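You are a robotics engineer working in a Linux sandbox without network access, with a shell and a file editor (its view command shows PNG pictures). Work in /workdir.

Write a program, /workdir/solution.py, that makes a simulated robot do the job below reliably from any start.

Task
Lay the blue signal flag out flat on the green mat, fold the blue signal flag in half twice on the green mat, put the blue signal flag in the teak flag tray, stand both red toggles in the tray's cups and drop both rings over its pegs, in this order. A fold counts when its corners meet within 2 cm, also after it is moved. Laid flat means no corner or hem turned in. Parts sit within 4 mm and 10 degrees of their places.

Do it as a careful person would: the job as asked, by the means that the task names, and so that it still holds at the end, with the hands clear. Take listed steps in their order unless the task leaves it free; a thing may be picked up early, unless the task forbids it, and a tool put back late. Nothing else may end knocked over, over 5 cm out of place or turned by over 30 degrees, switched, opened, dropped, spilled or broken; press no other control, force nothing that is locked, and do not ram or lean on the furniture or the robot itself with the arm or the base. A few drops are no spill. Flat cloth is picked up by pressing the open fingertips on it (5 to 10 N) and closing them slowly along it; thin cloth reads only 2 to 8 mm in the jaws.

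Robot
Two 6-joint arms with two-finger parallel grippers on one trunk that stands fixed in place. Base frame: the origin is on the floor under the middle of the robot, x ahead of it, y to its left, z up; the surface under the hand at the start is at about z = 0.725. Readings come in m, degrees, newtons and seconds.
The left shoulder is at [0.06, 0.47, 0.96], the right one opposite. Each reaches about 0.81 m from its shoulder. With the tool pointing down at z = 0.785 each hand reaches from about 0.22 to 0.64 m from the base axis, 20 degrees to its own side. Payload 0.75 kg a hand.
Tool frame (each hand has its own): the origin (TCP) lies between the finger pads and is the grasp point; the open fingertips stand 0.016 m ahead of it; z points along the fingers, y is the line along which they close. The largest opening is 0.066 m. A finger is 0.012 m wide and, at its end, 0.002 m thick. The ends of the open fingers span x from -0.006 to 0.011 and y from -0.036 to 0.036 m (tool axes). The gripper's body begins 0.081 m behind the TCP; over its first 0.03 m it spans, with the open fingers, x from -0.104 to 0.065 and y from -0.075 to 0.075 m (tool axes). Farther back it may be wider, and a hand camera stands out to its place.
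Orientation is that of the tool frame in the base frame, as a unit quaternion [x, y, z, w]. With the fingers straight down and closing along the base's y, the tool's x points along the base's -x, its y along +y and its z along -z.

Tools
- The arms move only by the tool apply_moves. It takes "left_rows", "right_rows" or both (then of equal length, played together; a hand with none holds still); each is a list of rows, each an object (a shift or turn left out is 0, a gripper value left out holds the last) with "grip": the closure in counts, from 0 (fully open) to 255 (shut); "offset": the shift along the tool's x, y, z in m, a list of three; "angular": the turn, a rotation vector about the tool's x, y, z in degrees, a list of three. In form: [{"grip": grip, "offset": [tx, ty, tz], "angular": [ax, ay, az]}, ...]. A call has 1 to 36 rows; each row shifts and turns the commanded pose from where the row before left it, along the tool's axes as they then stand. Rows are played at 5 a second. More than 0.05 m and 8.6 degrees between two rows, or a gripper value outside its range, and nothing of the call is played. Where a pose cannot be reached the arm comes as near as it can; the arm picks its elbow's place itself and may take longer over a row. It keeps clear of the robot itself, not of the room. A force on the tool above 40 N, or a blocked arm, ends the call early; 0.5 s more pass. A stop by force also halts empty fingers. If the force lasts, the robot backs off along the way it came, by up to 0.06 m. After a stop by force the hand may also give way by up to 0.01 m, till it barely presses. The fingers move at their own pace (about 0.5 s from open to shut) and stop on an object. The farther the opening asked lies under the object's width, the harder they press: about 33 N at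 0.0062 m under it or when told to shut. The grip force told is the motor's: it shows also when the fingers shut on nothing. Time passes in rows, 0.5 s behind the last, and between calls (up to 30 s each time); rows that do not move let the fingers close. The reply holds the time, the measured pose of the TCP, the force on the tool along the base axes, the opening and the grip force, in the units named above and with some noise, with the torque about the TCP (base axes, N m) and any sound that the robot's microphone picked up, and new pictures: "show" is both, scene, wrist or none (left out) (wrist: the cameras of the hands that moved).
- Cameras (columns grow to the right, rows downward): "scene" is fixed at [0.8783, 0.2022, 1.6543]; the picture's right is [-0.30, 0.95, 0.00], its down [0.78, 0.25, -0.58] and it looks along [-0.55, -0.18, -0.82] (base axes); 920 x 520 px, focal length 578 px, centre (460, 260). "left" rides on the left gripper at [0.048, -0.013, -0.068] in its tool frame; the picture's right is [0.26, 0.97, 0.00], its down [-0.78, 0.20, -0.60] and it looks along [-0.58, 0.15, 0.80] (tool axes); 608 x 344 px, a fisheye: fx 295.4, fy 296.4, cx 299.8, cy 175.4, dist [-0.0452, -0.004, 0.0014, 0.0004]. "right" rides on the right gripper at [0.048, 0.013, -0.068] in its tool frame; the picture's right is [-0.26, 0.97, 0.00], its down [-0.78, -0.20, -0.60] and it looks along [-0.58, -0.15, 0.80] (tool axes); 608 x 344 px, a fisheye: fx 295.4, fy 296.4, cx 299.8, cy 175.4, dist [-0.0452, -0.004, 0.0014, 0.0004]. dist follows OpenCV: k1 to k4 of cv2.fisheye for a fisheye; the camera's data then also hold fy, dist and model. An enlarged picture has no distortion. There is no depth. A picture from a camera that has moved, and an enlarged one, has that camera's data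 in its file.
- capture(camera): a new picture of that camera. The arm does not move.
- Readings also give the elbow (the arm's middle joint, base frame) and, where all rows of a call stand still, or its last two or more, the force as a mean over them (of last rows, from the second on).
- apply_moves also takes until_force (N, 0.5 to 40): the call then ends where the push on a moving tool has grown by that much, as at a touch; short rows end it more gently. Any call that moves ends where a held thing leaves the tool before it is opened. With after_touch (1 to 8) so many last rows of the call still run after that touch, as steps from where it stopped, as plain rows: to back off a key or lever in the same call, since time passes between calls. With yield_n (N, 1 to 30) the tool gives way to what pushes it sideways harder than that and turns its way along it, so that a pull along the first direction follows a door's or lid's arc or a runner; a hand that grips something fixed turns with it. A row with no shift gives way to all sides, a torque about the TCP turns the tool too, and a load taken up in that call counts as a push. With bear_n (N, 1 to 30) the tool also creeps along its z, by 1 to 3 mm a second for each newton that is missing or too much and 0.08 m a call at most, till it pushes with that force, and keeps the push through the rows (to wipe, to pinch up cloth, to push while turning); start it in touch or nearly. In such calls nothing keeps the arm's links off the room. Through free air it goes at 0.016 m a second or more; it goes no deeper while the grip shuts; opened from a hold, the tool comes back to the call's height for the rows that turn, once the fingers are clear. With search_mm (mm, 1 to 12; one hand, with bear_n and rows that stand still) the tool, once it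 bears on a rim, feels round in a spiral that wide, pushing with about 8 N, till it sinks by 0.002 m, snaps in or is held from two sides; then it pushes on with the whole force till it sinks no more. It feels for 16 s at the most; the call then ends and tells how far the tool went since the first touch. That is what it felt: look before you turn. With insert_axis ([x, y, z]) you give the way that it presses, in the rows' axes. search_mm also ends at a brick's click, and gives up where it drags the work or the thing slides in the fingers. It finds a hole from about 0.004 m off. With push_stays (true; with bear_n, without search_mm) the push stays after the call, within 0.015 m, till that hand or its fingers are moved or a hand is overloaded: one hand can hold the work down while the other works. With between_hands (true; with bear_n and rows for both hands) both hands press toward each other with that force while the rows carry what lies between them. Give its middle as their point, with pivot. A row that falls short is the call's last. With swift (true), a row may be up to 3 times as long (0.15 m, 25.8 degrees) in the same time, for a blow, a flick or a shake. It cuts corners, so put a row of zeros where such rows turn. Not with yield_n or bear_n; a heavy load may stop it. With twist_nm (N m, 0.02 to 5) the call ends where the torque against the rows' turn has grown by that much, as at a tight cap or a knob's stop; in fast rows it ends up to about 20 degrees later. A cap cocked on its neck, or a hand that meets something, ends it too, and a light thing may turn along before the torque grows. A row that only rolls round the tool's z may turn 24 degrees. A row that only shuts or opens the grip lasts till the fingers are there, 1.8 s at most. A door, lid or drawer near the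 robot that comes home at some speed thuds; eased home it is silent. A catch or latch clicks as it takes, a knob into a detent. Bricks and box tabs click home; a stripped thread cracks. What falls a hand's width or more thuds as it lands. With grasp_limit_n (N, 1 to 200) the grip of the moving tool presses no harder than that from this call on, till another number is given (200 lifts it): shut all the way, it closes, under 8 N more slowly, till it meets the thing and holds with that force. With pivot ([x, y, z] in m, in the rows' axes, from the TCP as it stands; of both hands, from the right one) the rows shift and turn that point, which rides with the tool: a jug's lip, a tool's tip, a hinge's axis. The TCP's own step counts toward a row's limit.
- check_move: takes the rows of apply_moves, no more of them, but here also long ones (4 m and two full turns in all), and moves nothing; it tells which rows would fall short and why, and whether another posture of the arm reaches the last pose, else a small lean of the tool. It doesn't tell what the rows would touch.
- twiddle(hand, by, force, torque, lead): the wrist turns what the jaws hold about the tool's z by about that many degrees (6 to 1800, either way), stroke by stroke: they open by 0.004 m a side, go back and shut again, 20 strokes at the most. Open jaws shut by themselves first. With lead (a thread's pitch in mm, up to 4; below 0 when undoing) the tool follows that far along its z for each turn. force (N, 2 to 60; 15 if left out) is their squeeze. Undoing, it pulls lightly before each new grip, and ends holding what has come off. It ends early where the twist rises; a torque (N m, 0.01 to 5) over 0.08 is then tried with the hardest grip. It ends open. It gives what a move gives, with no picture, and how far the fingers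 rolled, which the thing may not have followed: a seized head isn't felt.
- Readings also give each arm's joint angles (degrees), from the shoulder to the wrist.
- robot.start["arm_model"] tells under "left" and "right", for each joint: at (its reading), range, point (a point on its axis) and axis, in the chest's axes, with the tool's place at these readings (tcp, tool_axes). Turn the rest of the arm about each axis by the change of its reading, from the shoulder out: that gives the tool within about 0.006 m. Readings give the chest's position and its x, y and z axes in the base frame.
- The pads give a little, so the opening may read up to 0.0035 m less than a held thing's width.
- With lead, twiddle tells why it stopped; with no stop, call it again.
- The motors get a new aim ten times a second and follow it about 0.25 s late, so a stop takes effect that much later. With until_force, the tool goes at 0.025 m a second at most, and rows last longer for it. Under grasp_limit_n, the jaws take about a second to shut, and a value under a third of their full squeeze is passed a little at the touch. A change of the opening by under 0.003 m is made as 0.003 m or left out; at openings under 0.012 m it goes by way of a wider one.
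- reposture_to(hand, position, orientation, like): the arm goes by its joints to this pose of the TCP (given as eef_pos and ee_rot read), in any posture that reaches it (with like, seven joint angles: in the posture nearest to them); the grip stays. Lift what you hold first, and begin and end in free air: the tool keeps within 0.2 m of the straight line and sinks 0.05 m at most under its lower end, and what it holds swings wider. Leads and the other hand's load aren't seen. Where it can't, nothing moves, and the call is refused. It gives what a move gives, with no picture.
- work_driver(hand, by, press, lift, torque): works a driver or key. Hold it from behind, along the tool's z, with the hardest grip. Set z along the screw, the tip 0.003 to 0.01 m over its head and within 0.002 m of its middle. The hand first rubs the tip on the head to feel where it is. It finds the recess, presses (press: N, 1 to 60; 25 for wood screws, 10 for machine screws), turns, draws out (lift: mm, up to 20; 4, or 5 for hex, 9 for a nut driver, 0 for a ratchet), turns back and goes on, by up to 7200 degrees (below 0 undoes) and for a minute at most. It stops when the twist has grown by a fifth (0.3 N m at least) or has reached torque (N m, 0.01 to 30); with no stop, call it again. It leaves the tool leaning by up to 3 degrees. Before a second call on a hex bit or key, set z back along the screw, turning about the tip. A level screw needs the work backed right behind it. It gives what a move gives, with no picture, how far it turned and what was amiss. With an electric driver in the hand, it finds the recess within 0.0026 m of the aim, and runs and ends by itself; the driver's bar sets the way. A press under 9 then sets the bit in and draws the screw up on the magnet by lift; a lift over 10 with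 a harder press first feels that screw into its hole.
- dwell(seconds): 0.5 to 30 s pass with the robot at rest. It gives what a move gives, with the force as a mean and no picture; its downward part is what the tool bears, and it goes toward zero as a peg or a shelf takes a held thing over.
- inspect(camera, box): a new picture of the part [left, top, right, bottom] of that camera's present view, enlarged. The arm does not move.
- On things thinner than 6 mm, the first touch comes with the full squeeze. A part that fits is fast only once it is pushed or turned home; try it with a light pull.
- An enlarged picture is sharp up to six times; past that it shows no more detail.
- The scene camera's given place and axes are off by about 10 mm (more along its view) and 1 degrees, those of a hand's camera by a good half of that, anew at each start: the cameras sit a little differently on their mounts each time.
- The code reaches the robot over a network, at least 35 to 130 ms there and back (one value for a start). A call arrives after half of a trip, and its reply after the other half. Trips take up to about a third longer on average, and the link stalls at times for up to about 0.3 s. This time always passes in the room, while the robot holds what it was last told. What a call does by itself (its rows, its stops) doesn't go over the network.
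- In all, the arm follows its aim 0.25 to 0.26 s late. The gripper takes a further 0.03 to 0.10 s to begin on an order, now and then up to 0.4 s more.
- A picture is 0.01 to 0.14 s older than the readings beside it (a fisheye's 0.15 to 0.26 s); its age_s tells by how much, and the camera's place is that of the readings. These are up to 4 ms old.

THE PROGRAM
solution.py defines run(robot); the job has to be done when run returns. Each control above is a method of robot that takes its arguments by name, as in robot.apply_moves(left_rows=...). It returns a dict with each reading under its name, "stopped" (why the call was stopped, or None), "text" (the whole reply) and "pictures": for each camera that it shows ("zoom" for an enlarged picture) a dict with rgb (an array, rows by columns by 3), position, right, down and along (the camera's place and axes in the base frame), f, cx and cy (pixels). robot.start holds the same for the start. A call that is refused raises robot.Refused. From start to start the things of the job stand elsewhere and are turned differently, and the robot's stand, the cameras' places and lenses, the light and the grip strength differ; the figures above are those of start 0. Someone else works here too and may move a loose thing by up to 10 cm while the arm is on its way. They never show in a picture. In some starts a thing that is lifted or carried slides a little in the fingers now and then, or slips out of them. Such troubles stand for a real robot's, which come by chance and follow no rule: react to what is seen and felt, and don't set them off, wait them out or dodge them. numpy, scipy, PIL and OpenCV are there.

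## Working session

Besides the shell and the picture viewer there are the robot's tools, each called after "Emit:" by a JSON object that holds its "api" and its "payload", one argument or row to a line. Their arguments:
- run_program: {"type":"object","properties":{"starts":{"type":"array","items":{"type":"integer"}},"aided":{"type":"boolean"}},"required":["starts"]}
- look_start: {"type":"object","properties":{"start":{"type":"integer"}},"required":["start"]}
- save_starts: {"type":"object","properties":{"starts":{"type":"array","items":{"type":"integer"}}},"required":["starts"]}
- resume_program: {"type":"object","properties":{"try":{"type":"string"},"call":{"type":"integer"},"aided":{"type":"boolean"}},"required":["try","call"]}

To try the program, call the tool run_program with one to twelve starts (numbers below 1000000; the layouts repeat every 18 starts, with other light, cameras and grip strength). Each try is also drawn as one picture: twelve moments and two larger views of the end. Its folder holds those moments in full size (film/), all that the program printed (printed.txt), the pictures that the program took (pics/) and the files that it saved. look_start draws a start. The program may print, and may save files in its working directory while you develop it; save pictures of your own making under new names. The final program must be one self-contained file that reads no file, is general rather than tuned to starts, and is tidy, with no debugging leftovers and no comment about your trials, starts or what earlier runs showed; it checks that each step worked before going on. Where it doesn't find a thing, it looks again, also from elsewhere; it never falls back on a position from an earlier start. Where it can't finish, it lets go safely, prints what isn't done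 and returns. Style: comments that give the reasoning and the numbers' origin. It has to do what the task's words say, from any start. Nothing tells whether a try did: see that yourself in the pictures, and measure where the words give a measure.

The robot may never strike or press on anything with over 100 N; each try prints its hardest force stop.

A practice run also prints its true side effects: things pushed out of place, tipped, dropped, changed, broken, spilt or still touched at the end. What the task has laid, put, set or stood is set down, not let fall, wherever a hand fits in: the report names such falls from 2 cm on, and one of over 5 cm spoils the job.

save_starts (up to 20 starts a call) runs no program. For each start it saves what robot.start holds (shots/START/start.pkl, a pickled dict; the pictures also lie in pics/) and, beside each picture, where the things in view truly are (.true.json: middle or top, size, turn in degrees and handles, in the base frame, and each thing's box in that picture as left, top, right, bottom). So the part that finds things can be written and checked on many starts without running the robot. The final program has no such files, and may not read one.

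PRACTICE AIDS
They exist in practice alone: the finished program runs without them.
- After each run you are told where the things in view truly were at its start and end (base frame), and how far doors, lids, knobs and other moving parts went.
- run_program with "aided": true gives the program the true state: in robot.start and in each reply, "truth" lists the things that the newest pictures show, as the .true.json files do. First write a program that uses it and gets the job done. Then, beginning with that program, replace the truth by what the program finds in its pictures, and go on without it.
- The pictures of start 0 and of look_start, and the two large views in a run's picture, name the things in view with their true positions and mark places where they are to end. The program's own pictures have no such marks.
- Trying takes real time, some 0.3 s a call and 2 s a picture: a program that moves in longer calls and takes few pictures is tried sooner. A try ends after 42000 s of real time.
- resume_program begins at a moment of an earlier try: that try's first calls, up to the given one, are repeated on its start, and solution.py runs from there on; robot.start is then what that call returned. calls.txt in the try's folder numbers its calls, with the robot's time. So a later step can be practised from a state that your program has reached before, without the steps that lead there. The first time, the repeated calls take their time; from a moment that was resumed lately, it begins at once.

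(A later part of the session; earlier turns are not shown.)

```bash
cd /workdir; ls; ls dev src; wc -l src/*.py
```

```text
dev
pics
runs
shots
solution.py
src
src_old
src_old2
src_old3
start0
dev:
__pycache__
an12.py
beam.py
build.py
cal
cal1.pkl
cal1.py
cal2.py
cal3.py
cal4.py
cal5.py
carve.py
chain.py
col.py
devtools.py
dry6.py
dry7.py
f1.py
fake.py
gaps.sh
hull.npy
last.sh
layouts.png
layouts.py
lint.py
m.png
m1.png
meas.py
mont.py
p1.py
p2.py
p3.py
plan2.py
r12.npy
replay.py
sheet.py
sheet0.png
sheet1.png
sheet2.png
show.sh
sol.py
stiff.py
stiff2.py
t_cal.py
t_corner.py
t_hair.py
t_side.py
t_tray.py
tp.py
vis.py
x1.py
x10.py
x11.py
x12.py
x13.py
x14.py
x15.py
x16.py
x17.py
x18.py
x2.py
x3.py
x4.py
x5.py
x6.py
x7.py
x8.py
x9.py
xc2.py
xc3.py
xcommon.py
xlib.py
y1.py
y10.py
y2.py
y3.py
y4.py
y4_old.py
y5.py
y6.py
y7.py
y8.py
y9.py
ycommon.py
z1.py
z2.py
zcommon.py

src:
00_head.py
10_geom.py
20_arm.py
25_clear.py
30_calib.py
40_touch.py
45_flag_sight.py
46_tray_sight.py
47_part_sight.py
50_tray.py
60_flag.py
65_fold.py
70_parts.py
   18 src/00_head.py
  229 src/10_geom.py
  276 src/20_arm.py
   37 src/25_clear.py
  187 src/30_calib.py
  112 src/40_touch.py
  115 src/45_flag_sight.py
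   93 src/46_tray_sight.py
  169 src/47_part_sight.py
   93 src/50_tray.py
  113 src/60_flag.py
  213 src/65_fold.py
  253 src/70_parts.py
 1908 total
```

```bash
cd /workdir; cat src/00_head.py src/10_geom.py src/20_arm.py
```

```text
"""Spread and fold the signal flag, stow it in the tray, then stow toggles and rings."""
import itertools

import cv2
import numpy as np
from scipy import ndimage
from scipy.optimize import least_squares
from scipy.spatial.transform import Rotation

TABLE = 0.725                      # height of the table top, from the job sheet
MAT = np.array([0.38, 0.46])       # the green mat, measured: depth and width
TIP = 0.016                        # the fingertips stand this far ahead of the TCP
JAW = 0.066                        # largest opening
UP = np.array([0.0, 0.0, 1.0])


class Trouble(Exception):
    """A step did not work and the program has no further way to try it."""
# ---------------------------------------------------------------- geometry

def unit(v):
    v = np.asarray(v, float)
    return v / (np.linalg.norm(v, axis=-1, keepdims=True) + 1e-12)


def turn(rotvec):
    return cv2.Rodrigues(np.asarray(rotvec, float))[0]


def rotvec(R):
    return Rotation.from_matrix(R).as_rotvec()


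def frame(R, p):
    T = np.eye(4)
    T[:3, :3], T[:3, 3] = R, p
    return T


def inverse(T):
    return frame(T[:3, :3].T, -T[:3, :3].T @ T[:3, 3])


def apply(T, points):
    return np.asarray(points, float) @ T[:3, :3].T + T[:3, 3]


def nudge(six):
    """A small rigid motion: rotation vector, then shift."""
    return frame(turn(six[:3]), six[3:])


def shifted(T, shift):
    return frame(T[:3, :3], T[:3, 3] + shift)


def lifted(poses, height):
    return {arm: shifted(T, UP * height) for arm, T in poses.items()}


def between(A, B, s):
    """The pose a share s of the way from A to B."""
    R = A[:3, :3] @ turn(s * rotvec(A[:3, :3].T @ B[:3, :3]))
    return frame(R, (1 - s) * A[:3, 3] + s * B[:3, 3])


def heading(degrees):
    a = np.radians(degrees)
    return np.array([np.cos(a), np.sin(a), 0.0])


def bearing(v):
    return np.degrees(np.arctan2(v[1], v[0]))


def wrapped(degrees, period=360.0):
    return (degrees + period / 2) % period - period / 2


def first_good(values, good):
    """The first of the values that is good, or else the last."""
    return next((v for v in values if good(v)), values[-1])


def at(xy, z):
    return np.array([xy[0], xy[1], z], float)


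def attitude(yaw, lean=0.0, roll=0.0):
    """Tool axes for fingers that point down and lean toward the bearing yaw.

    The jaws close square to that bearing, and the hand camera looks along it.
    """
    fingers_down = np.diag([-1.0, 1.0, -1.0])
    return Rotation.from_euler("ZYX", [yaw, -lean, roll], degrees=True).as_matrix() @ fingers_down


def tips_at(point, R):
    """The tool pose that puts the middle of the fingertips on a point."""
    return frame(R, np.asarray(point, float) - TIP * R[:, 2])


def tips_of(T):
    return T[:3, 3] + TIP * T[:3, 2]


# ---------------------------------------------------------------- pictures

class View:
    """A picture with its lens and the camera's calibrated pose."""

    def __init__(self, picture, owner, joints=None):
        self.rgb = (np.asarray(picture["rgb"]) * owner.balance).astype(np.float32)
        self.focal = np.array([picture["f"], picture.get("fy", picture["f"])])
        self.centre = np.array([picture["cx"], picture["cy"]]) - 0.5
        self.dist = picture["dist"] if picture.get("model") == "fisheye" else None
        u, _, v = np.linalg.svd(np.array([picture[k] for k in ("right", "down", "along")]).T)
        self.told = frame(u @ v, picture["position"])
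        self.owner, self.joints = owner, joints
        self.place()

    def place(self):
        self.pose = self.owner.camera_pose(self.told, self.joints)
        self.eye = self.pose[:3, 3]

    def _bend(self, angle):
        return 1 + sum(k * angle ** (2 * i + 2) for i, k in enumerate(self.dist))

    def own_rays(self, pixels):
        xy = (np.asarray(pixels, float) - self.centre) / self.focal
        if self.dist is None:
            return unit(np.concatenate([xy, np.ones_like(xy[..., :1])], -1))
        angle = bent = np.linalg.norm(xy, axis=-1, keepdims=True)
        for _ in range(8):
            angle = bent / self._bend(angle)
        return np.concatenate([unit(xy) * np.sin(angle), np.cos(angle)], -1)

    def rays(self, pixels):
        return self.own_rays(pixels) @ self.pose[:3, :3].T

    def on_level(self, pixels, z):
        d = self.rays(pixels)
        return self.eye + d * (z - self.eye[2]) / np.minimum(d[..., 2:], -1e-3)

    def pixels(self, points):
        c = apply(inverse(self.pose), points)
        if self.dist is None:
            return c[..., :2] / np.maximum(c[..., 2:], 1e-3) * self.focal + self.centre
        angle = np.arctan2(np.linalg.norm(c[..., :2], axis=-1, keepdims=True), c[..., 2:])
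        return unit(c[..., :2]) * angle * self._bend(angle) * self.focal + self.centre

    def shows(self, points, margin=0):
        p = self.pixels(points)
        size = np.array(self.rgb.shape[1::-1])
        return np.all((p >= margin) & (p <= size - 1 - margin), axis=-1)


class Plan:
    """A picture redrawn as seen from straight above, on the level z."""

    def __init__(self, view, middle, half, z, step=0.001):
        self.step, self.z = step, z
        self.origin = np.asarray(middle[:2], float) - half
        n = np.round(2 * np.broadcast_to(half, 2) / step).astype(int) + 1
        grid = np.stack(np.meshgrid(np.arange(n[0]), np.arange(n[1])), -1)
        self.points = self.world(grid)
        p = view.pixels(self.points).astype(np.float32)
        self.rgb = cv2.remap(view.rgb, p[..., 0], p[..., 1], cv2.INTER_LINEAR)

    def world(self, cells):
        xy = np.asarray(cells, float) * self.step + self.origin
        return np.concatenate([xy, np.full_like(xy[..., :1], self.z)], -1)

    def cells(self, points):
        return (np.asarray(points, float)[..., :2] - self.origin) / self.step


def sample(image, pixels):
    """Bilinear values of an image at pixel positions."""
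    where = [pixels[..., 1], pixels[..., 0]]
    if image.ndim == 2:
        return ndimage.map_coordinates(image, where, order=1, mode="nearest")
    return np.stack([sample(image[..., k], pixels) for k in range(image.shape[2])], -1)


def smooth(rgb, sigma=1.0):
    return cv2.GaussianBlur(rgb.astype(np.float32), (0, 0), sigma)


def edges(grey, least):
    """Sub-pixel edge points of a smooth image, with normals toward the brighter side."""
    gx, gy = cv2.Sobel(grey, cv2.CV_32F, 1, 0) / 8, cv2.Sobel(grey, cv2.CV_32F, 0, 1) / 8
    slope = np.hypot(gx, gy)
    v, u = np.nonzero(slope > least)
    p, n, here = np.c_[u, v].astype(float), unit(np.c_[gx[v, u], gy[v, u]]), slope[v, u]
    a, b = sample(slope, p - n), sample(slope, p + n)
    crest = (here >= a) & (here > b)
    p += n * (0.5 * (a - b) / np.minimum(a + b - 2 * here, -1e-6))[:, None]
    return p[crest], n[crest]


def blobs(mask, least=1):
    """The connected parts of a mask with at least so many pixels, largest first."""
    _, labels, stats, _ = cv2.connectedComponentsWithStats(mask.astype(np.uint8))
    area = stats[:, cv2.CC_STAT_AREA]
    return [labels == i for i in np.argsort(-area) if i > 0 and area[i] >= least]


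def disc(radius):
    return cv2.getStructuringElement(cv2.MORPH_ELLIPSE, (2 * radius + 1, 2 * radius + 1))


def opened(mask, radius):
    return cv2.morphologyEx(mask.astype(np.uint8), cv2.MORPH_OPEN, disc(radius)) > 0


def closed(mask, radius):
    return cv2.morphologyEx(mask.astype(np.uint8), cv2.MORPH_CLOSE, disc(radius)) > 0


def grown(mask, radius):
    return cv2.dilate(mask.astype(np.uint8), disc(radius)) > 0


def channels(rgb):
    return np.moveaxis(np.asarray(rgb, np.float32) + 1, -1, 0)


# Colours are told by ratios of the channels, which hold under any brightness.
def is_green(rgb):
    r, g, b = channels(rgb)
    return (g > 1.15 * r) & (g > 1.08 * b) & (g > 30)


def is_blue(rgb):
    r, g, b = channels(rgb)
    return (b > 1.9 * r) & (b > 1.5 * g) & (b > 40)


def is_red(rgb):
    r, g, b = channels(rgb)
    return (r > 2.0 * g) & (r > 1.8 * b) & (g < 1.45 * b + 6) & (r > 50)


def is_wood(rgb):
    r, g, b = channels(rgb)
    return (r > 1.12 * g) & (g > 1.17 * b) & (r > 1.45 * b) & (r > 35)
# ---------------------------------------------------------------- arms and cameras

HAND = 0.2      # from the wrist's centre to the TCP, as in the arm model
# How far each joint trails its command through friction, measured in free air.
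STICTION = np.radians([0.2, 1.0, 0.5, 0.25, 0.42, 0.35])
# The torque per radian of lead, from how far the hand gives under a known push.
STIFFNESS = np.array([200.0, 200.0, 170.0, 30.0, 45.0, 30.0])


class SceneCamera:
    name = "scene"

    def __init__(self):
        self.mount, self.balance = np.zeros(6), np.ones(3)

    def camera_pose(self, told, joints):
        return told @ nudge(self.mount)


class Arm:
    """One arm: its kinematics, its calibration and the pose last commanded.

    The readings come from the motors, so the true pose is that of joints which
    stand off by small constant angles. All callers work in true poses.
    """

    def __init__(self, name, start):
        self.name, self.side = name, 1 if name == "left" else -1
        model = start["arm_model"][name]
        self.real = [j for j, axis in enumerate(model["axis"]) if np.any(axis)]
        chest = frame(np.array(start["chest axes"]).T, start["chest position"])
        self.axes = unit(np.array(model["axis"])[self.real] @ chest[:3, :3].T)
        self.points = apply(chest, np.array(model["point"])[self.real])
        self.zero = np.radians(model["at"])[self.real]
        self.limits = np.radians(model["range"])[self.real]
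        u, _, v = np.linalg.svd(np.array(model["tool_axes"]).T)
        self.home = chest @ frame(u @ v, model["tcp"])
        self.shoulder = self.points[1]
        self.offsets, self.mount, self.balance = np.zeros(6), np.zeros(6), np.ones(3)
        self.joints = self.zero
        self.read(start)
        self.command, self.grip, self.push = self.joints, 0.0, np.zeros(3)

    def read(self, reply):
        def get(key):
            return reply[f"{self.name}_{key}"]
        self.told = frame(Rotation.from_quat(get("ee_rot")).as_matrix(), get("eef_pos"))
        # The pose is read more finely than the joint angles, so these are refined from it.
        self.joints = self.solve(self.told, np.radians(get("joint angles"))[self.real])[0]
        self.width, self.force = get("grip_width"), np.array(get("ft_force"))

    def chain(self, q):
        """Tool pose, joint axes and a point on each axis at the joint angles q."""
        T, axes, points = np.eye(4), [], []
        for axis, point, angle in zip(self.axes, self.points, q - self.zero):
            axes.append(T[:3, :3] @ axis)
            points.append(T[:3, :3] @ point + T[:3, 3])
            R = turn(axis * angle)
            T = T @ frame(R, point - R @ point)
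        return T @ self.home, np.array(axes), np.array(points)

    def solve(self, goal, q=None):
        """Joint angles for a tool pose by damped Newton steps, and whether they reach it."""
        q = np.array(self.joints if q is None else q)
        for _ in range(60):
            T, axes, points = self.chain(q)
            # The hand's length weighs turns against shifts.
            miss = np.r_[goal[:3, 3] - T[:3, 3], HAND * rotvec(goal[:3, :3] @ T[:3, :3].T)]
            if np.linalg.norm(miss) < 5e-5:
                return q, True
            J = np.c_[np.cross(axes, T[:3, 3] - points), HAND * axes].T
            step = np.linalg.solve(J.T @ J + 1e-5 * np.eye(6), J.T @ miss)
            q = np.clip(q + step * min(1, 0.3 / np.abs(step).max()), *self.limits.T)
        return q, False

    def posture(self, goal):
        """The usual joint angles (elbow up, wrist bent down) for a pose, or None."""
        azimuth = self.outward(goal[:3, 3] - HAND * goal[:3, 2])
        roll = wrapped(bearing(goal[:3, 1]) - 90 - azimuth)
        for guess in (roll, roll - 360 * np.sign(roll)):
            q, reached = self.solve(goal, np.radians([-self.side * azimuth, 20, 100, 0, 60,
                                                      self.side * np.clip(guess, -170, 170)]))
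            if reached and q[4] > 0:
                return q
        return None

    def error(self, q):
        """What turns a pose as read at the joint angles q into the true one."""
        return self.chain(q + self.offsets)[0] @ inverse(self.chain(q)[0])

    def camera_pose(self, told, joints):
        return self.error(joints) @ told @ nudge(self.mount)

    @property
    def pose(self):
        return self.chain(self.joints + self.offsets)[0]

    def outward(self, point):
        return bearing(np.asarray(point)[:2] - self.shoulder[:2])

    def stretch(self, goal):
        """Distance from shoulder to wrist; the arm is straight at 0.606 m."""
        return np.linalg.norm(goal[:3, 3] - HAND * goal[:3, 2] - self.shoulder)

    def line(self, goals, counts):
        """Joint angles (as read) along straight lines through true poses."""
        q, last, track = self.joints + self.offsets, self.pose, []
        for goal, n in zip(goals, counts):
            for i in range(n):
                q = self.solve(between(last, goal, (i + 1) / n), q)[0]
                track.append(q - self.offsets)
            dbg('reach', self, goal, q)
            last = goal
        return track

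    def bend(self, q, force):
        """The lead of each joint that makes the fingertips push with this force."""
        T, axes, points = self.chain(q)
        return np.cross(axes, tips_of(T) - points) @ force / STIFFNESS

    def commands(self, track, push):
        """Joint commands for a track: each joint is led by as much as friction holds it back.

        The push of the fingertips changes to the new one over the first rows.
        """
        lead = self.command - self.joints - self.bend(self.joints, self.push)
        last, out = self.joints, []
        for i, q in enumerate(track):
            lead = np.clip(lead + 6 * (q - last), -STICTION, STICTION)
            share = min(1, (i + 1) / min(len(track), 3))
            out.append(q + lead + self.bend(q, self.push + share * (push - self.push)))
            last = q
        self.push = push
        return out

    def reckon(self, track):
        """Correct the command, which the robot does not report, after a move in free air.

        Pressing and stops shift it, but a joint that has just moved trails it by its stiction.
        """
        first = max(len(track) - 4, 0)
        asked, went = track[-1] - track[first], self.joints - track[first]
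        moving = (np.abs(asked) > 1.5 * STICTION) | (first == 0) & (went * np.sign(asked) > 0.002)
        lead = np.clip(self.command - self.joints, -STICTION, STICTION)
        self.command = self.joints + np.where(moving, np.sign(asked) * STICTION, lead)


class Rig:
    """Both arms and the three cameras behind the robot's calls."""

    def __init__(self, robot):
        self.robot = robot
        self.left, self.right = self.arms = [Arm(n, robot.start) for n in ("left", "right")]
        self.scene = SceneCamera()
        self.reply = robot.start

    def look(self, camera, box=None):
        if box is None:
            picture = self.robot.capture(camera=camera.name)["pictures"][camera.name]
        else:
            box = [int(round(b)) for b in box]
            picture = self.robot.inspect(camera=camera.name, box=box)["pictures"]["zoom"]
        return View(picture, camera, getattr(camera, "joints", None))

    def play(self, commands, grips=None, **options):
        """Send each arm through its list of joint commands, one row each."""
        rows = {arm: [] for arm in commands}
        for k in range(len(next(iter(commands.values())))):
            ends = {arm: (arm.chain(arm.command)[0], arm.chain(c[k])[0]) for arm, c in commands.items()}
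            # A row may shift by 0.05 m and turn by 8.6 degrees; swift ones by three times that.
            scale = 3 if options.get("swift") else 1
            n = max(count_rows(A, B, 0.049 * scale, 0.148 * scale) for A, B in ends.values())
            for arm, (A, B) in ends.items():
                arm.command = commands[arm][k]
                for i in range(n):
                    step = inverse(between(A, B, i / n)) @ between(A, B, (i + 1) / n)
                    rows[arm].append({"offset": step[:3, 3].round(6).tolist(),
                                      "angular": np.degrees(rotvec(step[:3, :3])).round(4).tolist()})
                    if grips and arm in grips:
                        arm.grip = rows[arm][-1]["grip"] = float(np.clip(grips[arm][k], 0, 255))
        for first in range(0, len(rows[arm]), 36):
            part = {a.name + "_rows": r[first:first + 36] for a, r in rows.items()}
            self.reply = self.robot.apply_moves(**part, **options)
            for arm in self.arms:
                arm.read(self.reply)
            if self.reply["stopped"]:
                dbg('log', 'STOP', self.reply['t'], self.reply['stopped'][:70])
                for arm in commands:
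                    arm.command = arm.joints
                break
        return self.reply

    def run(self, tracks, rest=0, free=True, jaws=None, push=None, **options):
        """Follow joint tracks, while the jaws go evenly to the given openings."""
        count = len(next(iter(tracks.values())))
        grips = {arm: np.linspace(arm.grip, 255 * (1 - width / JAW), count + 1)[1:]
                 for arm, width in (jaws or {}).items()}
        commands = {arm: arm.commands(track, push[arm] if push else np.zeros(3))
                    for arm, track in tracks.items()}
        starts = {arm: arm.joints for arm in tracks}
        reply = self.play({arm: c + c[-1:] * rest for arm, c in commands.items()},
                          {arm: np.r_[g, [g[-1]] * rest] for arm, g in grips.items()}, **options)
        if free and not push and not reply["stopped"] and "bear_n" not in options:
            for arm, track in tracks.items():
                arm.reckon([starts[arm]] + track)
        return reply

    def move(self, paths, speed=0.15, **options):
        """Move on straight lines through true poses, the arms in step; speed is in m/s."""
        paths = {arm: p if isinstance(p, list) else [p] for arm, p in paths.items()}
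        counts = np.max([[count_rows(A, B, speed / 5, 0.13) for A, B in zip([arm.pose] + p, p)]
                         for arm, p in paths.items()], axis=0)
        return self.run({arm: arm.line(p, counts) for arm, p in paths.items()}, **options)

    def travel(self, goals, height=0.08, **options):
        """Go up till all of each hand is so far above the table, across, and down to the goals."""
        def raised(T):
            lowest = min(apply(T, BODY_POINTS)[:, 2].min(), tips_of(T)[2] - 0.033 * abs(T[2, 1]))
            return shifted(T, UP * max(0.0, TABLE + height - lowest))
        ways = {arm: [arm.pose, raised(arm.pose), raised(goal), goal] for arm, goal in goals.items()}
        postures = {arm: arm.posture(way[2]) for arm, way in ways.items()}
        if any(q is None for q in postures.values()):
            raise Trouble("a place is out of reach")
        tracks = {arm: [arm.joints] for arm in goals}
        for leg in range(3):
            count = max(count_rows(way[leg], way[leg + 1], 0.046, 0.135) for way in ways.values())
            if all(np.allclose(way[leg], way[leg + 1], atol=0.004) for way in ways.values()) and leg != 1:
                continue
            for arm, way in ways.items():
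                q = first = tracks[arm][-1] + arm.offsets
                for share in np.arange(1, count + 1) / count:
                    T = between(way[leg], way[leg + 1], share)
                    if leg == 1:
                        # The joints choose the way round, so that none of them meets its stop.
                        q = first + share * (postures[arm] - first)
                        T[:3, :3] = arm.chain(q)[0][:3, :3]
                        T[0, 3] += max(0.0, 0.015 - platform_gap(T))
                    q = arm.solve(T, q)[0]
                    tracks[arm].append(q - arm.offsets)
        return self.run({arm: track[1:] for arm, track in tracks.items()}, **options)

    def peer(self, goals, height=0.08, **options):
        """Travel to these poses and return what each hand's camera sees there."""
        # The pictures are up to 0.26 s old, so the hands rest a moment first.
        reply = self.travel(goals, height, rest=2, show="wrist", **options)
        return {arm: View(reply["pictures"][arm.name], arm, arm.joints) for arm in goals}

    def close_up(self, camera, view, points):
        """An enlarged picture round these points; view is the camera's present whole picture."""
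        pixels, size = view.pixels(np.array(points)), np.array(view.rgb.shape[1::-1])
        low, high = np.clip(pixels.min(0), 0, size - 50), np.clip(pixels.max(0), 50, size)
        return self.look(camera, np.r_[low, np.maximum(high, low + 50)])

    def home_in(self, goals, heights, force=10.0):
        """Come down over the goals by these heights; tells whether the way was free.

        Each step makes up for the last one's miss. Joints that keep turning one way
        are not held up by their stiction, so three steps end within about 1 mm.
        """
        for height in heights:
            reply = self.move(lifted(goals, height), 0.07)
            if reply["stopped"] or any(arm.force[2] > force for arm in goals):
                return False
        return True

    def hold(self, arms, rows, jaws=None, **options):
        """Stand still for so many rows, while the jaws go to the given openings."""
        grips = {arm: np.linspace(arm.grip, 255 * (1 - width / JAW), rows + 1)[1:]
                 for arm, width in (jaws or {}).items()}
        return self.play({arm: [arm.command] * rows for arm in arms}, grips, **options)


def count_rows(A, B, shift, twist):
    """How many rows lead from one pose to another within these steps."""
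    return int(np.ceil(max(np.linalg.norm(B[:3, 3] - A[:3, 3]) / shift,
                           np.linalg.norm(rotvec(A[:3, :3].T @ B[:3, :3])) / twist, 1)))
```

```bash
cd /workdir; cat src/40_touch.py src/65_fold.py
```

```text
# ---------------------------------------------------------------- handling cloth

def tilted(R, way, degrees):
    """Tool axes turned so that the top of the hand leans the given way."""
    return turn(np.cross(UP, way) * np.radians(degrees)) @ R


def rolled(T, angle):
    """The pose with the line between its fingertips so many radians off level."""
    axis = unit(np.cross(T[:3, 1], UP))
    return tips_at(tips_of(T), turn(axis * (angle - np.arcsin(T[2, 1]))) @ T[:3, :3])


def resting(T):
    """The pose raised so that the lowest edge of leaning fingertips is where their middle was."""
    return shifted(T, -UP * min(x * T[2, 0] for x in (-0.0035, 0.0085)))


def press(rig, goals, force, openings, clear):
    """Set the fingertips down on their goals, aiming from so far above, and bear on them."""
    goals = {arm: resting(T) for arm, T in goals.items()}
    rig.move(lifted(goals, clear + 0.02), 0.2, jaws=openings)
    rig.home_in(goals, (clear + 0.008, clear))
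    rig.move(lifted(goals, 0.0005), 0.04, free=False)
    bear(rig, list(goals), force)


def bear(rig, arms, force):
    """Push straight down until each hand feels this force."""
    asked = {arm: force for arm in arms}
    for _ in range(4):
        rig.run({arm: [arm.joints] * 2 for arm in arms}, rest=1,
                push={arm: -UP * f for arm, f in asked.items()})
        # On the way down the joints' friction adds about 2 N to the reading.
        felt = {arm: arm.force[2] - 2.0 for arm in arms}
        if all(-0.2 < f / force - 1 < 0.7 for f in felt.values()):
            return
        asked = {arm: np.clip(asked[arm] + 0.5 * (force - felt[arm]), 0.6 * force, 1.6 * force)
                 for arm in arms}


def let_up(rig, arms):
    """Take the push off first, so that the fingertips rise without plucking at the cloth."""
    rig.run({arm: [arm.joints] * 2 for arm in arms}, push={arm: -UP for arm in arms})
    rig.move({arm: [shifted(arm.pose, UP * h) for h in (0.004, 0.008, 0.035)] for arm in arms}, 0.1)


def levelling(arm, slope):
    """The command that gives the line between the fingertips this slope, by the wrist alone."""
    T, axes, _ = arm.chain(arm.joints + arm.offsets)
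    step = np.linalg.solve(axes[3:].T, (slope - np.arcsin(T[2, 1])) * unit(np.cross(T[:3, 1], UP)))
    lead = step + STICTION[3:] * np.clip(step / 0.003, -1, 1)
    return np.r_[arm.command[:3], (arm.joints + arm.bend(arm.joints, arm.push))[3:] + lead]


def stroke(rig, goals, force, stages):
    """Slide the bearing fingertips through stages of openings; each stage lists those of its rows.

    Half a degree of slope would lift one fingertip off the cloth, so it is
    corrected between the stages.
    """
    slopes = {arm: np.arcsin(T[2, 1]) for arm, T in goals.items()}
    for stage in zip(*(stages[arm] for arm in goals)):
        for _ in range(3):
            reply = rig.play({arm: [levelling(arm, slopes[arm])] * len(stage[0]) for arm in goals},
                             {arm: 255 * (1 - np.array(w) / JAW) for arm, w in zip(goals, stage)})
            dbg('stroke', rig, goals, slopes)
            if not reply["stopped"]:
                break
            # Cloth that creeps under the pads can read as a slip, which ends the call and the push.
            for arm in goals:
                arm.push = np.zeros(3)
            stage = [w[-1:] for w in stage]
            bear(rig, list(goals), force)


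def pinch(rig, goals, force, opening):
    """Shut the bearing fingers slowly; a ridge of cloth rises between them."""
    stages = [[opening], [opening - 0.006], [opening - 0.013], [opening / 2 - 0.0025], [0, 0]]
    stroke(rig, goals, force, {arm: stages for arm in goals})


def gather(rig, arm, goal, force, opening):
    """Shut the bearing fingers while the right one stays put; so both layers rise in the ridge."""
    start, way = tips_of(arm.pose), unit(goal[:3, 1] * [1, 1, 0]) * -np.sign(goal[1, 1])
    stroke(rig, {arm: goal}, force, {arm: [[opening]]})
    for width in (opening - 0.007, opening - 0.016, opening - 0.03, 0.016, 0.0):
        tips = at(start + way * (opening - max(width, 0.003)) / 2, tips_of(arm.pose)[2])
        if rig.move({arm: tips_at(tips, goal[:3, :3])}, 0.02, push={arm: force * (0.15 * way - UP)},
                    jaws={arm: width})["stopped"]:
            arm.push = np.zeros(3)
            bear(rig, [arm], force)
        stroke(rig, {arm: goal}, force, {arm: [[width]]})


def has_cloth(arms):
    """Empty jaws read no opening at all, a ridge of this cloth 1.5 mm and more."""
    return all(arm.width > 0.0006 for arm in arms)


def dipped(T, way, dip, opening):
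    """The pose with the fingertip on the given side lower than the other one by dip."""
    return rolled(T, -dip / opening * np.sign(T[:3, 1] @ way))


def drag(rig, goals, force, speed=0.05):
    """Slide the bearing fingertips to new places; the cloth goes with them."""
    ways = {arm: (tips_of(T) - tips_of(arm.pose)) * [1, 1, 0] for arm, T in goals.items()}
    # The cloth's friction on the mat is about half of the push.
    push = {arm: force * (0.5 * d / (np.linalg.norm(d) + 0.004) - UP) for arm, d in ways.items()}
    rig.move({arm: tips_at(at(tips_of(T), tips_of(arm.pose)[2]), T[:3, :3])
              for arm, T in goals.items()}, speed, push=push)
# ---------------------------------------------------------------- folding the flag

# Both folds are made alike: the middle line is pinched up, the two halves hang down
# side by side, and a quick swing lays them down trailing behind the hand. So the
# corners meet by symmetry, and no fingertip has to part one thin layer from another.

FOLD_LINE = 0.33       # where the first fold is laid down: the hands stay clear of the platform


def swing(rig, rows):
    """Play one pose a row, fast enough for the hanging cloth to trail as it lands."""
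    rig.run({arm: arm.line(poses, [1] * len(poses)) for arm, poses in rows.items()}, swift=True, free=False)


def release(rig, poses):
    """Lower the fold to these poses, open a little and draw the fingers off it along their length."""
    rig.move(poses, 0.06)
    rig.hold(list(poses), 2, jaws={arm: 0.015 for arm in poses})
    rig.move({arm: shifted(T, -0.045 * T[:3, 2]) for arm, T in poses.items()}, 0.08)


def first_fold(rig, corners, place):
    """Double the flat flag, far hem on near hem. Tells whether the hands kept their hold."""
    arms, opening, force, goals = rig.arms, 0.044, 9.0, {}
    # The second fold turns the right side over, which pushes its upper layer 15 mm
    # forward; so the pinch there is made farther on.
    for arm, near, far, bias in zip(arms, corners, corners[::-1], TUNE['bias']):
        along = unit(far.point - near.point)
        inward = -arm.side * np.cross(UP, along)
        goals[arm] = tips_at((near.point + far.point) / 2 + 0.016 * inward + bias * along,
                             attitude(bearing(inward), 5))
    rig.travel(lifted(goals, 0.04), 0.05, jaws={arm: opening for arm in arms})
    press(rig, goals, force, {arm: opening for arm in arms}, 0.006)
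    dbg('aim', rig, goals)
    pinch(rig, goals, force, opening)
    dbg('pinched', rig)
    taken = {arm: arm.pose for arm in arms}
    span = min(np.linalg.norm(tips_of(taken[rig.left]) - tips_of(taken[rig.right])) + 0.003, FLAG[1] - 0.034)
    hang = (FLAG[0] - opening) / 2
    start = FOLD_LINE + 0.13 + hang

    def hands(x, height, tilt):
        return {arm: tips_at([x, place[1] + arm.side * span / 2, TABLE + height],
                             tilted(attitude(-arm.side * 90, 5), -AHEAD, tilt)) for arm in arms}

    def by_arm(steps):
        return {arm: [step[arm] for step in steps] for arm in arms}

    rig.run({arm: [arm.joints] for arm in arms}, push={arm: -UP for arm in arms})
    if has_cloth(arms):
        x = np.mean([tips_of(T)[0] for T in taken.values()])
        rig.move(by_arm([lifted(taken, 0.03), hands(x, hang + 0.03, 0), hands(start, hang + 0.03, 25)]), 0.12, rest=3)
    if not has_cloth(arms):
        release(rig, lifted(taken, 0.012))
        return False
    swing(rig, by_arm([hands(start - way / 1000, height / 1000, tilt) for way, height, tilt in TUNE['swing1']]))
    release(rig, hands(FOLD_LINE, 0.006, -22))
    return True


def view_layers(rig, corners):
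    """The doubled flag's two open corners from close by, and where the upper ones lie inside them."""
    views = rig.peer({arm: tips_at(c.spot(0.015, 0.0, 0.062), attitude(bearing(c.inward), 12))
                      for arm, c in corners.items()}, 0.05, jaws={arm: JAW for arm in corners})
    seen, gaps = {}, {}
    for arm, corner in corners.items():
        seen[arm] = corner = corner.seen(views[arm], lengths=(0.08, 0.07))
        dbg('keep', rig, 'layers', views[arm])
        if corner is None:
            return None, None
        zoom = rig.close_up(arm, views[arm], [corner.spot(s, d) for s in (-0.01, 0.06) for d in (-0.01, 0.03)])
        dbg('keep', rig, 'layersz', zoom)
        gaps[arm] = corner.upper(zoom)
        dbg('upper', rig, arm, corner, gaps[arm])
    return seen, gaps


def second_fold(rig, mat, left, right):
    """Double the flag again, given the points of its open corners. Returns where the fold lies, or None."""
    arm, other = (rig.right, rig.left) if mat.place[1] < 0.02 else (rig.left, rig.right)
    opening, force, yaw = 0.065, 10.0, bearing(left - right) - 90
    # The half that lands below comes out longer and a little askew, which the pinch makes up for.
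    spot = (left + right) / 2 - 0.06 * heading(yaw) + TUNE['ybias'] * LEFT
    yaw += TUNE['delta']
    lean = first_good(range(0, 30, 2), lambda lean: all(
        arm.stretch(tips_at(spot + [0, -way, 0.05], attitude(yaw, lean))) < REACH - 0.005 for way in (0, 0.03)))
    aim = goal = tips_at(spot, attitude(yaw, lean))
    rig.travel({other: resting_place(other), arm: shifted(goal, UP * 0.05)}, 0.07, jaws={arm: opening})
    for attempt in range(3):
        press(rig, {arm: aim}, force, {arm: opening}, 0.012)
        # A miss across the flag counts twice at its corners.
        miss = (tips_of(arm.pose) - spot) * [1, 1, 0]
        dbg('aim2', rig, arm, goal)
        if abs(miss[1]) < 0.002 or attempt == 2:
            break
        aim = shifted(aim, -0.6 * miss)
        let_up(rig, [arm])
    gather(rig, arm, goal, force, opening)
    taken, end = arm.pose, mat.place[1] - 0.105 if arm is rig.left else -0.14

    def hand(xy, height, yaw, tilt, lean=0.0):
        def pose(give):
            return tips_at(at(xy, TABLE + height), tilted(attitude(yaw, lean), -LEFT, tilt - arm.side * give))
        return pose(first_good(range(0, 50, 2), lambda give: arm.stretch(pose(give)) < REACH - 0.01))

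    x = min(mat.place[0] - 0.02, 0.40)
    rows = [hand([x, end + 0.275 - way / 1000], height / 1000, 0, tilt) for way, height, tilt in TUNE['swing2']]
    rig.run({arm: [arm.joints]}, push={arm: -UP})
    if has_cloth([arm]):
        rig.move({arm: [hand(tips_of(taken), height, yaw, 0, share * lean)
                        for height, share in ((0.02, 1), (0.09, 1), (0.15, 0.5), (0.2, 0))]}, 0.08, rest=2)
        dbg('shape', rig, 'hang')
    if has_cloth([arm]):
        rig.move({arm: [shifted(rows[0], UP * 0.01), rows[0]]}, 0.09, rest=4)
    if not has_cloth([arm]):
        release(rig, {arm: shifted(arm.pose, UP * 0.01)})
        return None
    swing(rig, {arm: rows[1:]})
    release(rig, {arm: hand([x, end], 0.008, 0, -22)})
    dbg('shape', rig, 'FOLD2')
    return np.array([x - 0.01, end + 0.07, TABLE])


def fold_flag(rig, mat, keeper):
    """Lay the flag flat and fold it twice; returns where the folded flag lies."""
    retire(rig, rig.arms)
    place = choose_place(rig, mat)
    for _ in range(4):
        keeper.find()
        keeper.make_room(0.32, place[1] - FLAG[1] / 2 - 0.012)
        if first_fold(rig, lay_flat(rig, mat, place), place):
            break
    else:
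        raise Trouble("the flag slips from the fingers")
    dbg('pairs', rig, 'FOLD1')
    # The roll of the fold takes up some cloth, so the open hems lie 117 mm beyond the fingers.
    outline = corners_from([at([FOLD_LINE + 0.049, place[1]] + way[:2] * [0.068, FLAG[1] / 2], TABLE)
                            for way in DIAGONALS])
    for _ in range(6):
        ends, gaps = view_layers(rig, {rig.left: outline[3], rig.right: outline[2]})
        if ends and abs(np.linalg.norm(ends[rig.left].point - ends[rig.right].point) - FLAG[1]) < 0.012:
            middle = second_fold(rig, mat, *(ends[arm].point for arm in rig.arms))
            if middle is not None:
                return middle
        # A ruck is drawn out as it was from the flat flag; both layers go with the fingertips.
        rucked, _ = survey(rig, mat, outline)
        if rucked:
            spread(rig, rucked, [FOLD_LINE - 0.019, place[1]], 0.08)
    raise Trouble("the second fold does not come about")


# ---------------------------------------------------------------- putting the flag into the tray

def folded_flag(rig, middle):
    """The points that the folded flag covers, as the right hand sees them about here."""
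    arm = rig.right
    for turned in (0, 50):
        view = rig.peer({arm: lookout(arm, middle, 0.28, turned, -5), rig.left: resting_place(rig.left)},
                        jaws={arm: JAW})[arm]
        dbg('keep', rig, 'bundle', view)
        plan = Plan(view, middle, 0.24, TABLE + 0.012, 0.002)
        parts = blobs(closed(opened(is_blue(smooth(plan.rgb)), 1) & view.shows(plan.points), 3), 1500)
        if parts:
            return plan.points[parts[0]]
    raise Trouble("the folded flag is not to be found")


def scoop(rig, edge, yaw):
    """Take all layers at the second fold: one fingertip holds them down, the other slides under."""
    arm, opening, force, across = rig.right, 0.056, 6.0, heading(yaw + 90)
    spot = edge + across * (opening / 2 - 0.012)
    lean = first_good(range(0, 40, 2), lambda lean: arm.stretch(
        tips_at(spot + UP * 0.05 + across * opening / 2, attitude(yaw, lean))) < REACH - 0.005)
    goal = dipped(tips_at(spot, attitude(yaw, lean)), -across, 0.0007, opening)
    rig.travel({arm: shifted(goal, UP * 0.06)}, 0.07, jaws={arm: opening})
    press(rig, {arm: goal}, force, {arm: opening}, 0.025)
    stroke(rig, {arm: goal}, force, {arm: [[opening]]})
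    rig.move({arm: tips_at(tips_of(arm.pose) + across * (opening - 0.005) / 2, goal[:3, :3])}, 0.016,
             push={arm: -force * UP}, jaws={arm: 0}, rest=2)
    rig.run({arm: [arm.joints]}, push={arm: -UP})
    dbg('shape', rig, 'scooped')
    return has_cloth([arm])


def stow_flag(rig, keeper, middle):
    """Draw the folded flag by its fold over the tray's left wall, till all of it lies inside."""
    arm = rig.right
    for _ in range(5):
        tray = keeper.find()
        cloth = folded_flag(rig, middle)
        middle = at(cloth.mean(0), TABLE)
        inside = np.abs(apply(inverse(tray.pose), cloth) - Tray.INSIDE)[:, :2] < Tray.HALF_INSIDE + 0.003
        (x, y), size, angle = cv2.minAreaRect(cloth[:, :2].astype(np.float32))
        yaw = wrapped(angle, 90)
        dbg('log', 'bundle', mm([x, y]), mm(size), round(yaw), 'inside', inside.all(1).mean().round(3))
        dbg('shape', rig, 'seen')
        if inside.all(1).mean() > 0.99:
            return
        own = (cloth - [x, y, 0]) @ turn(UP * np.radians(yaw))
        edge = at([x, y], TABLE) + heading(yaw + 90) * own[np.abs(own[:, 0]) < 0.015, 1].min()
        if np.all(np.abs(apply(inverse(tray.pose), edge) - Tray.INSIDE)[:2] < Tray.HALF_INSIDE):
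            edge[2] += Tray.FLOOR
        if scoop(rig, edge, yaw):
            # Left of the tray's middle, height, and how far the hand leans the way it goes.
            steps = [(0.16, 0.07, 20), (0.06, 0.055, 20), (-0.07, 0.035, 5), (-0.07, 0.016, 0)]
            now = apply(inverse(tray.pose), tips_of(arm.pose))[1]
            path = [tips_at(tray.world([Tray.INSIDE[0], min(left, now), height]),
                            tilted(attitude(tray.yaw), -tray.pose[:3, 1], tilt)) for left, height, tilt in steps]
            rig.move({arm: [shifted(arm.pose, UP * 0.03)] + path}, 0.1)
            dbg('shape', rig, 'in')
            middle = at(tips_of(arm.pose), TABLE) + 0.08 * tray.pose[:3, 1]
        rig.hold([arm], 2, jaws={arm: 0.024})
    raise Trouble("the flag does not go into the tray")
```

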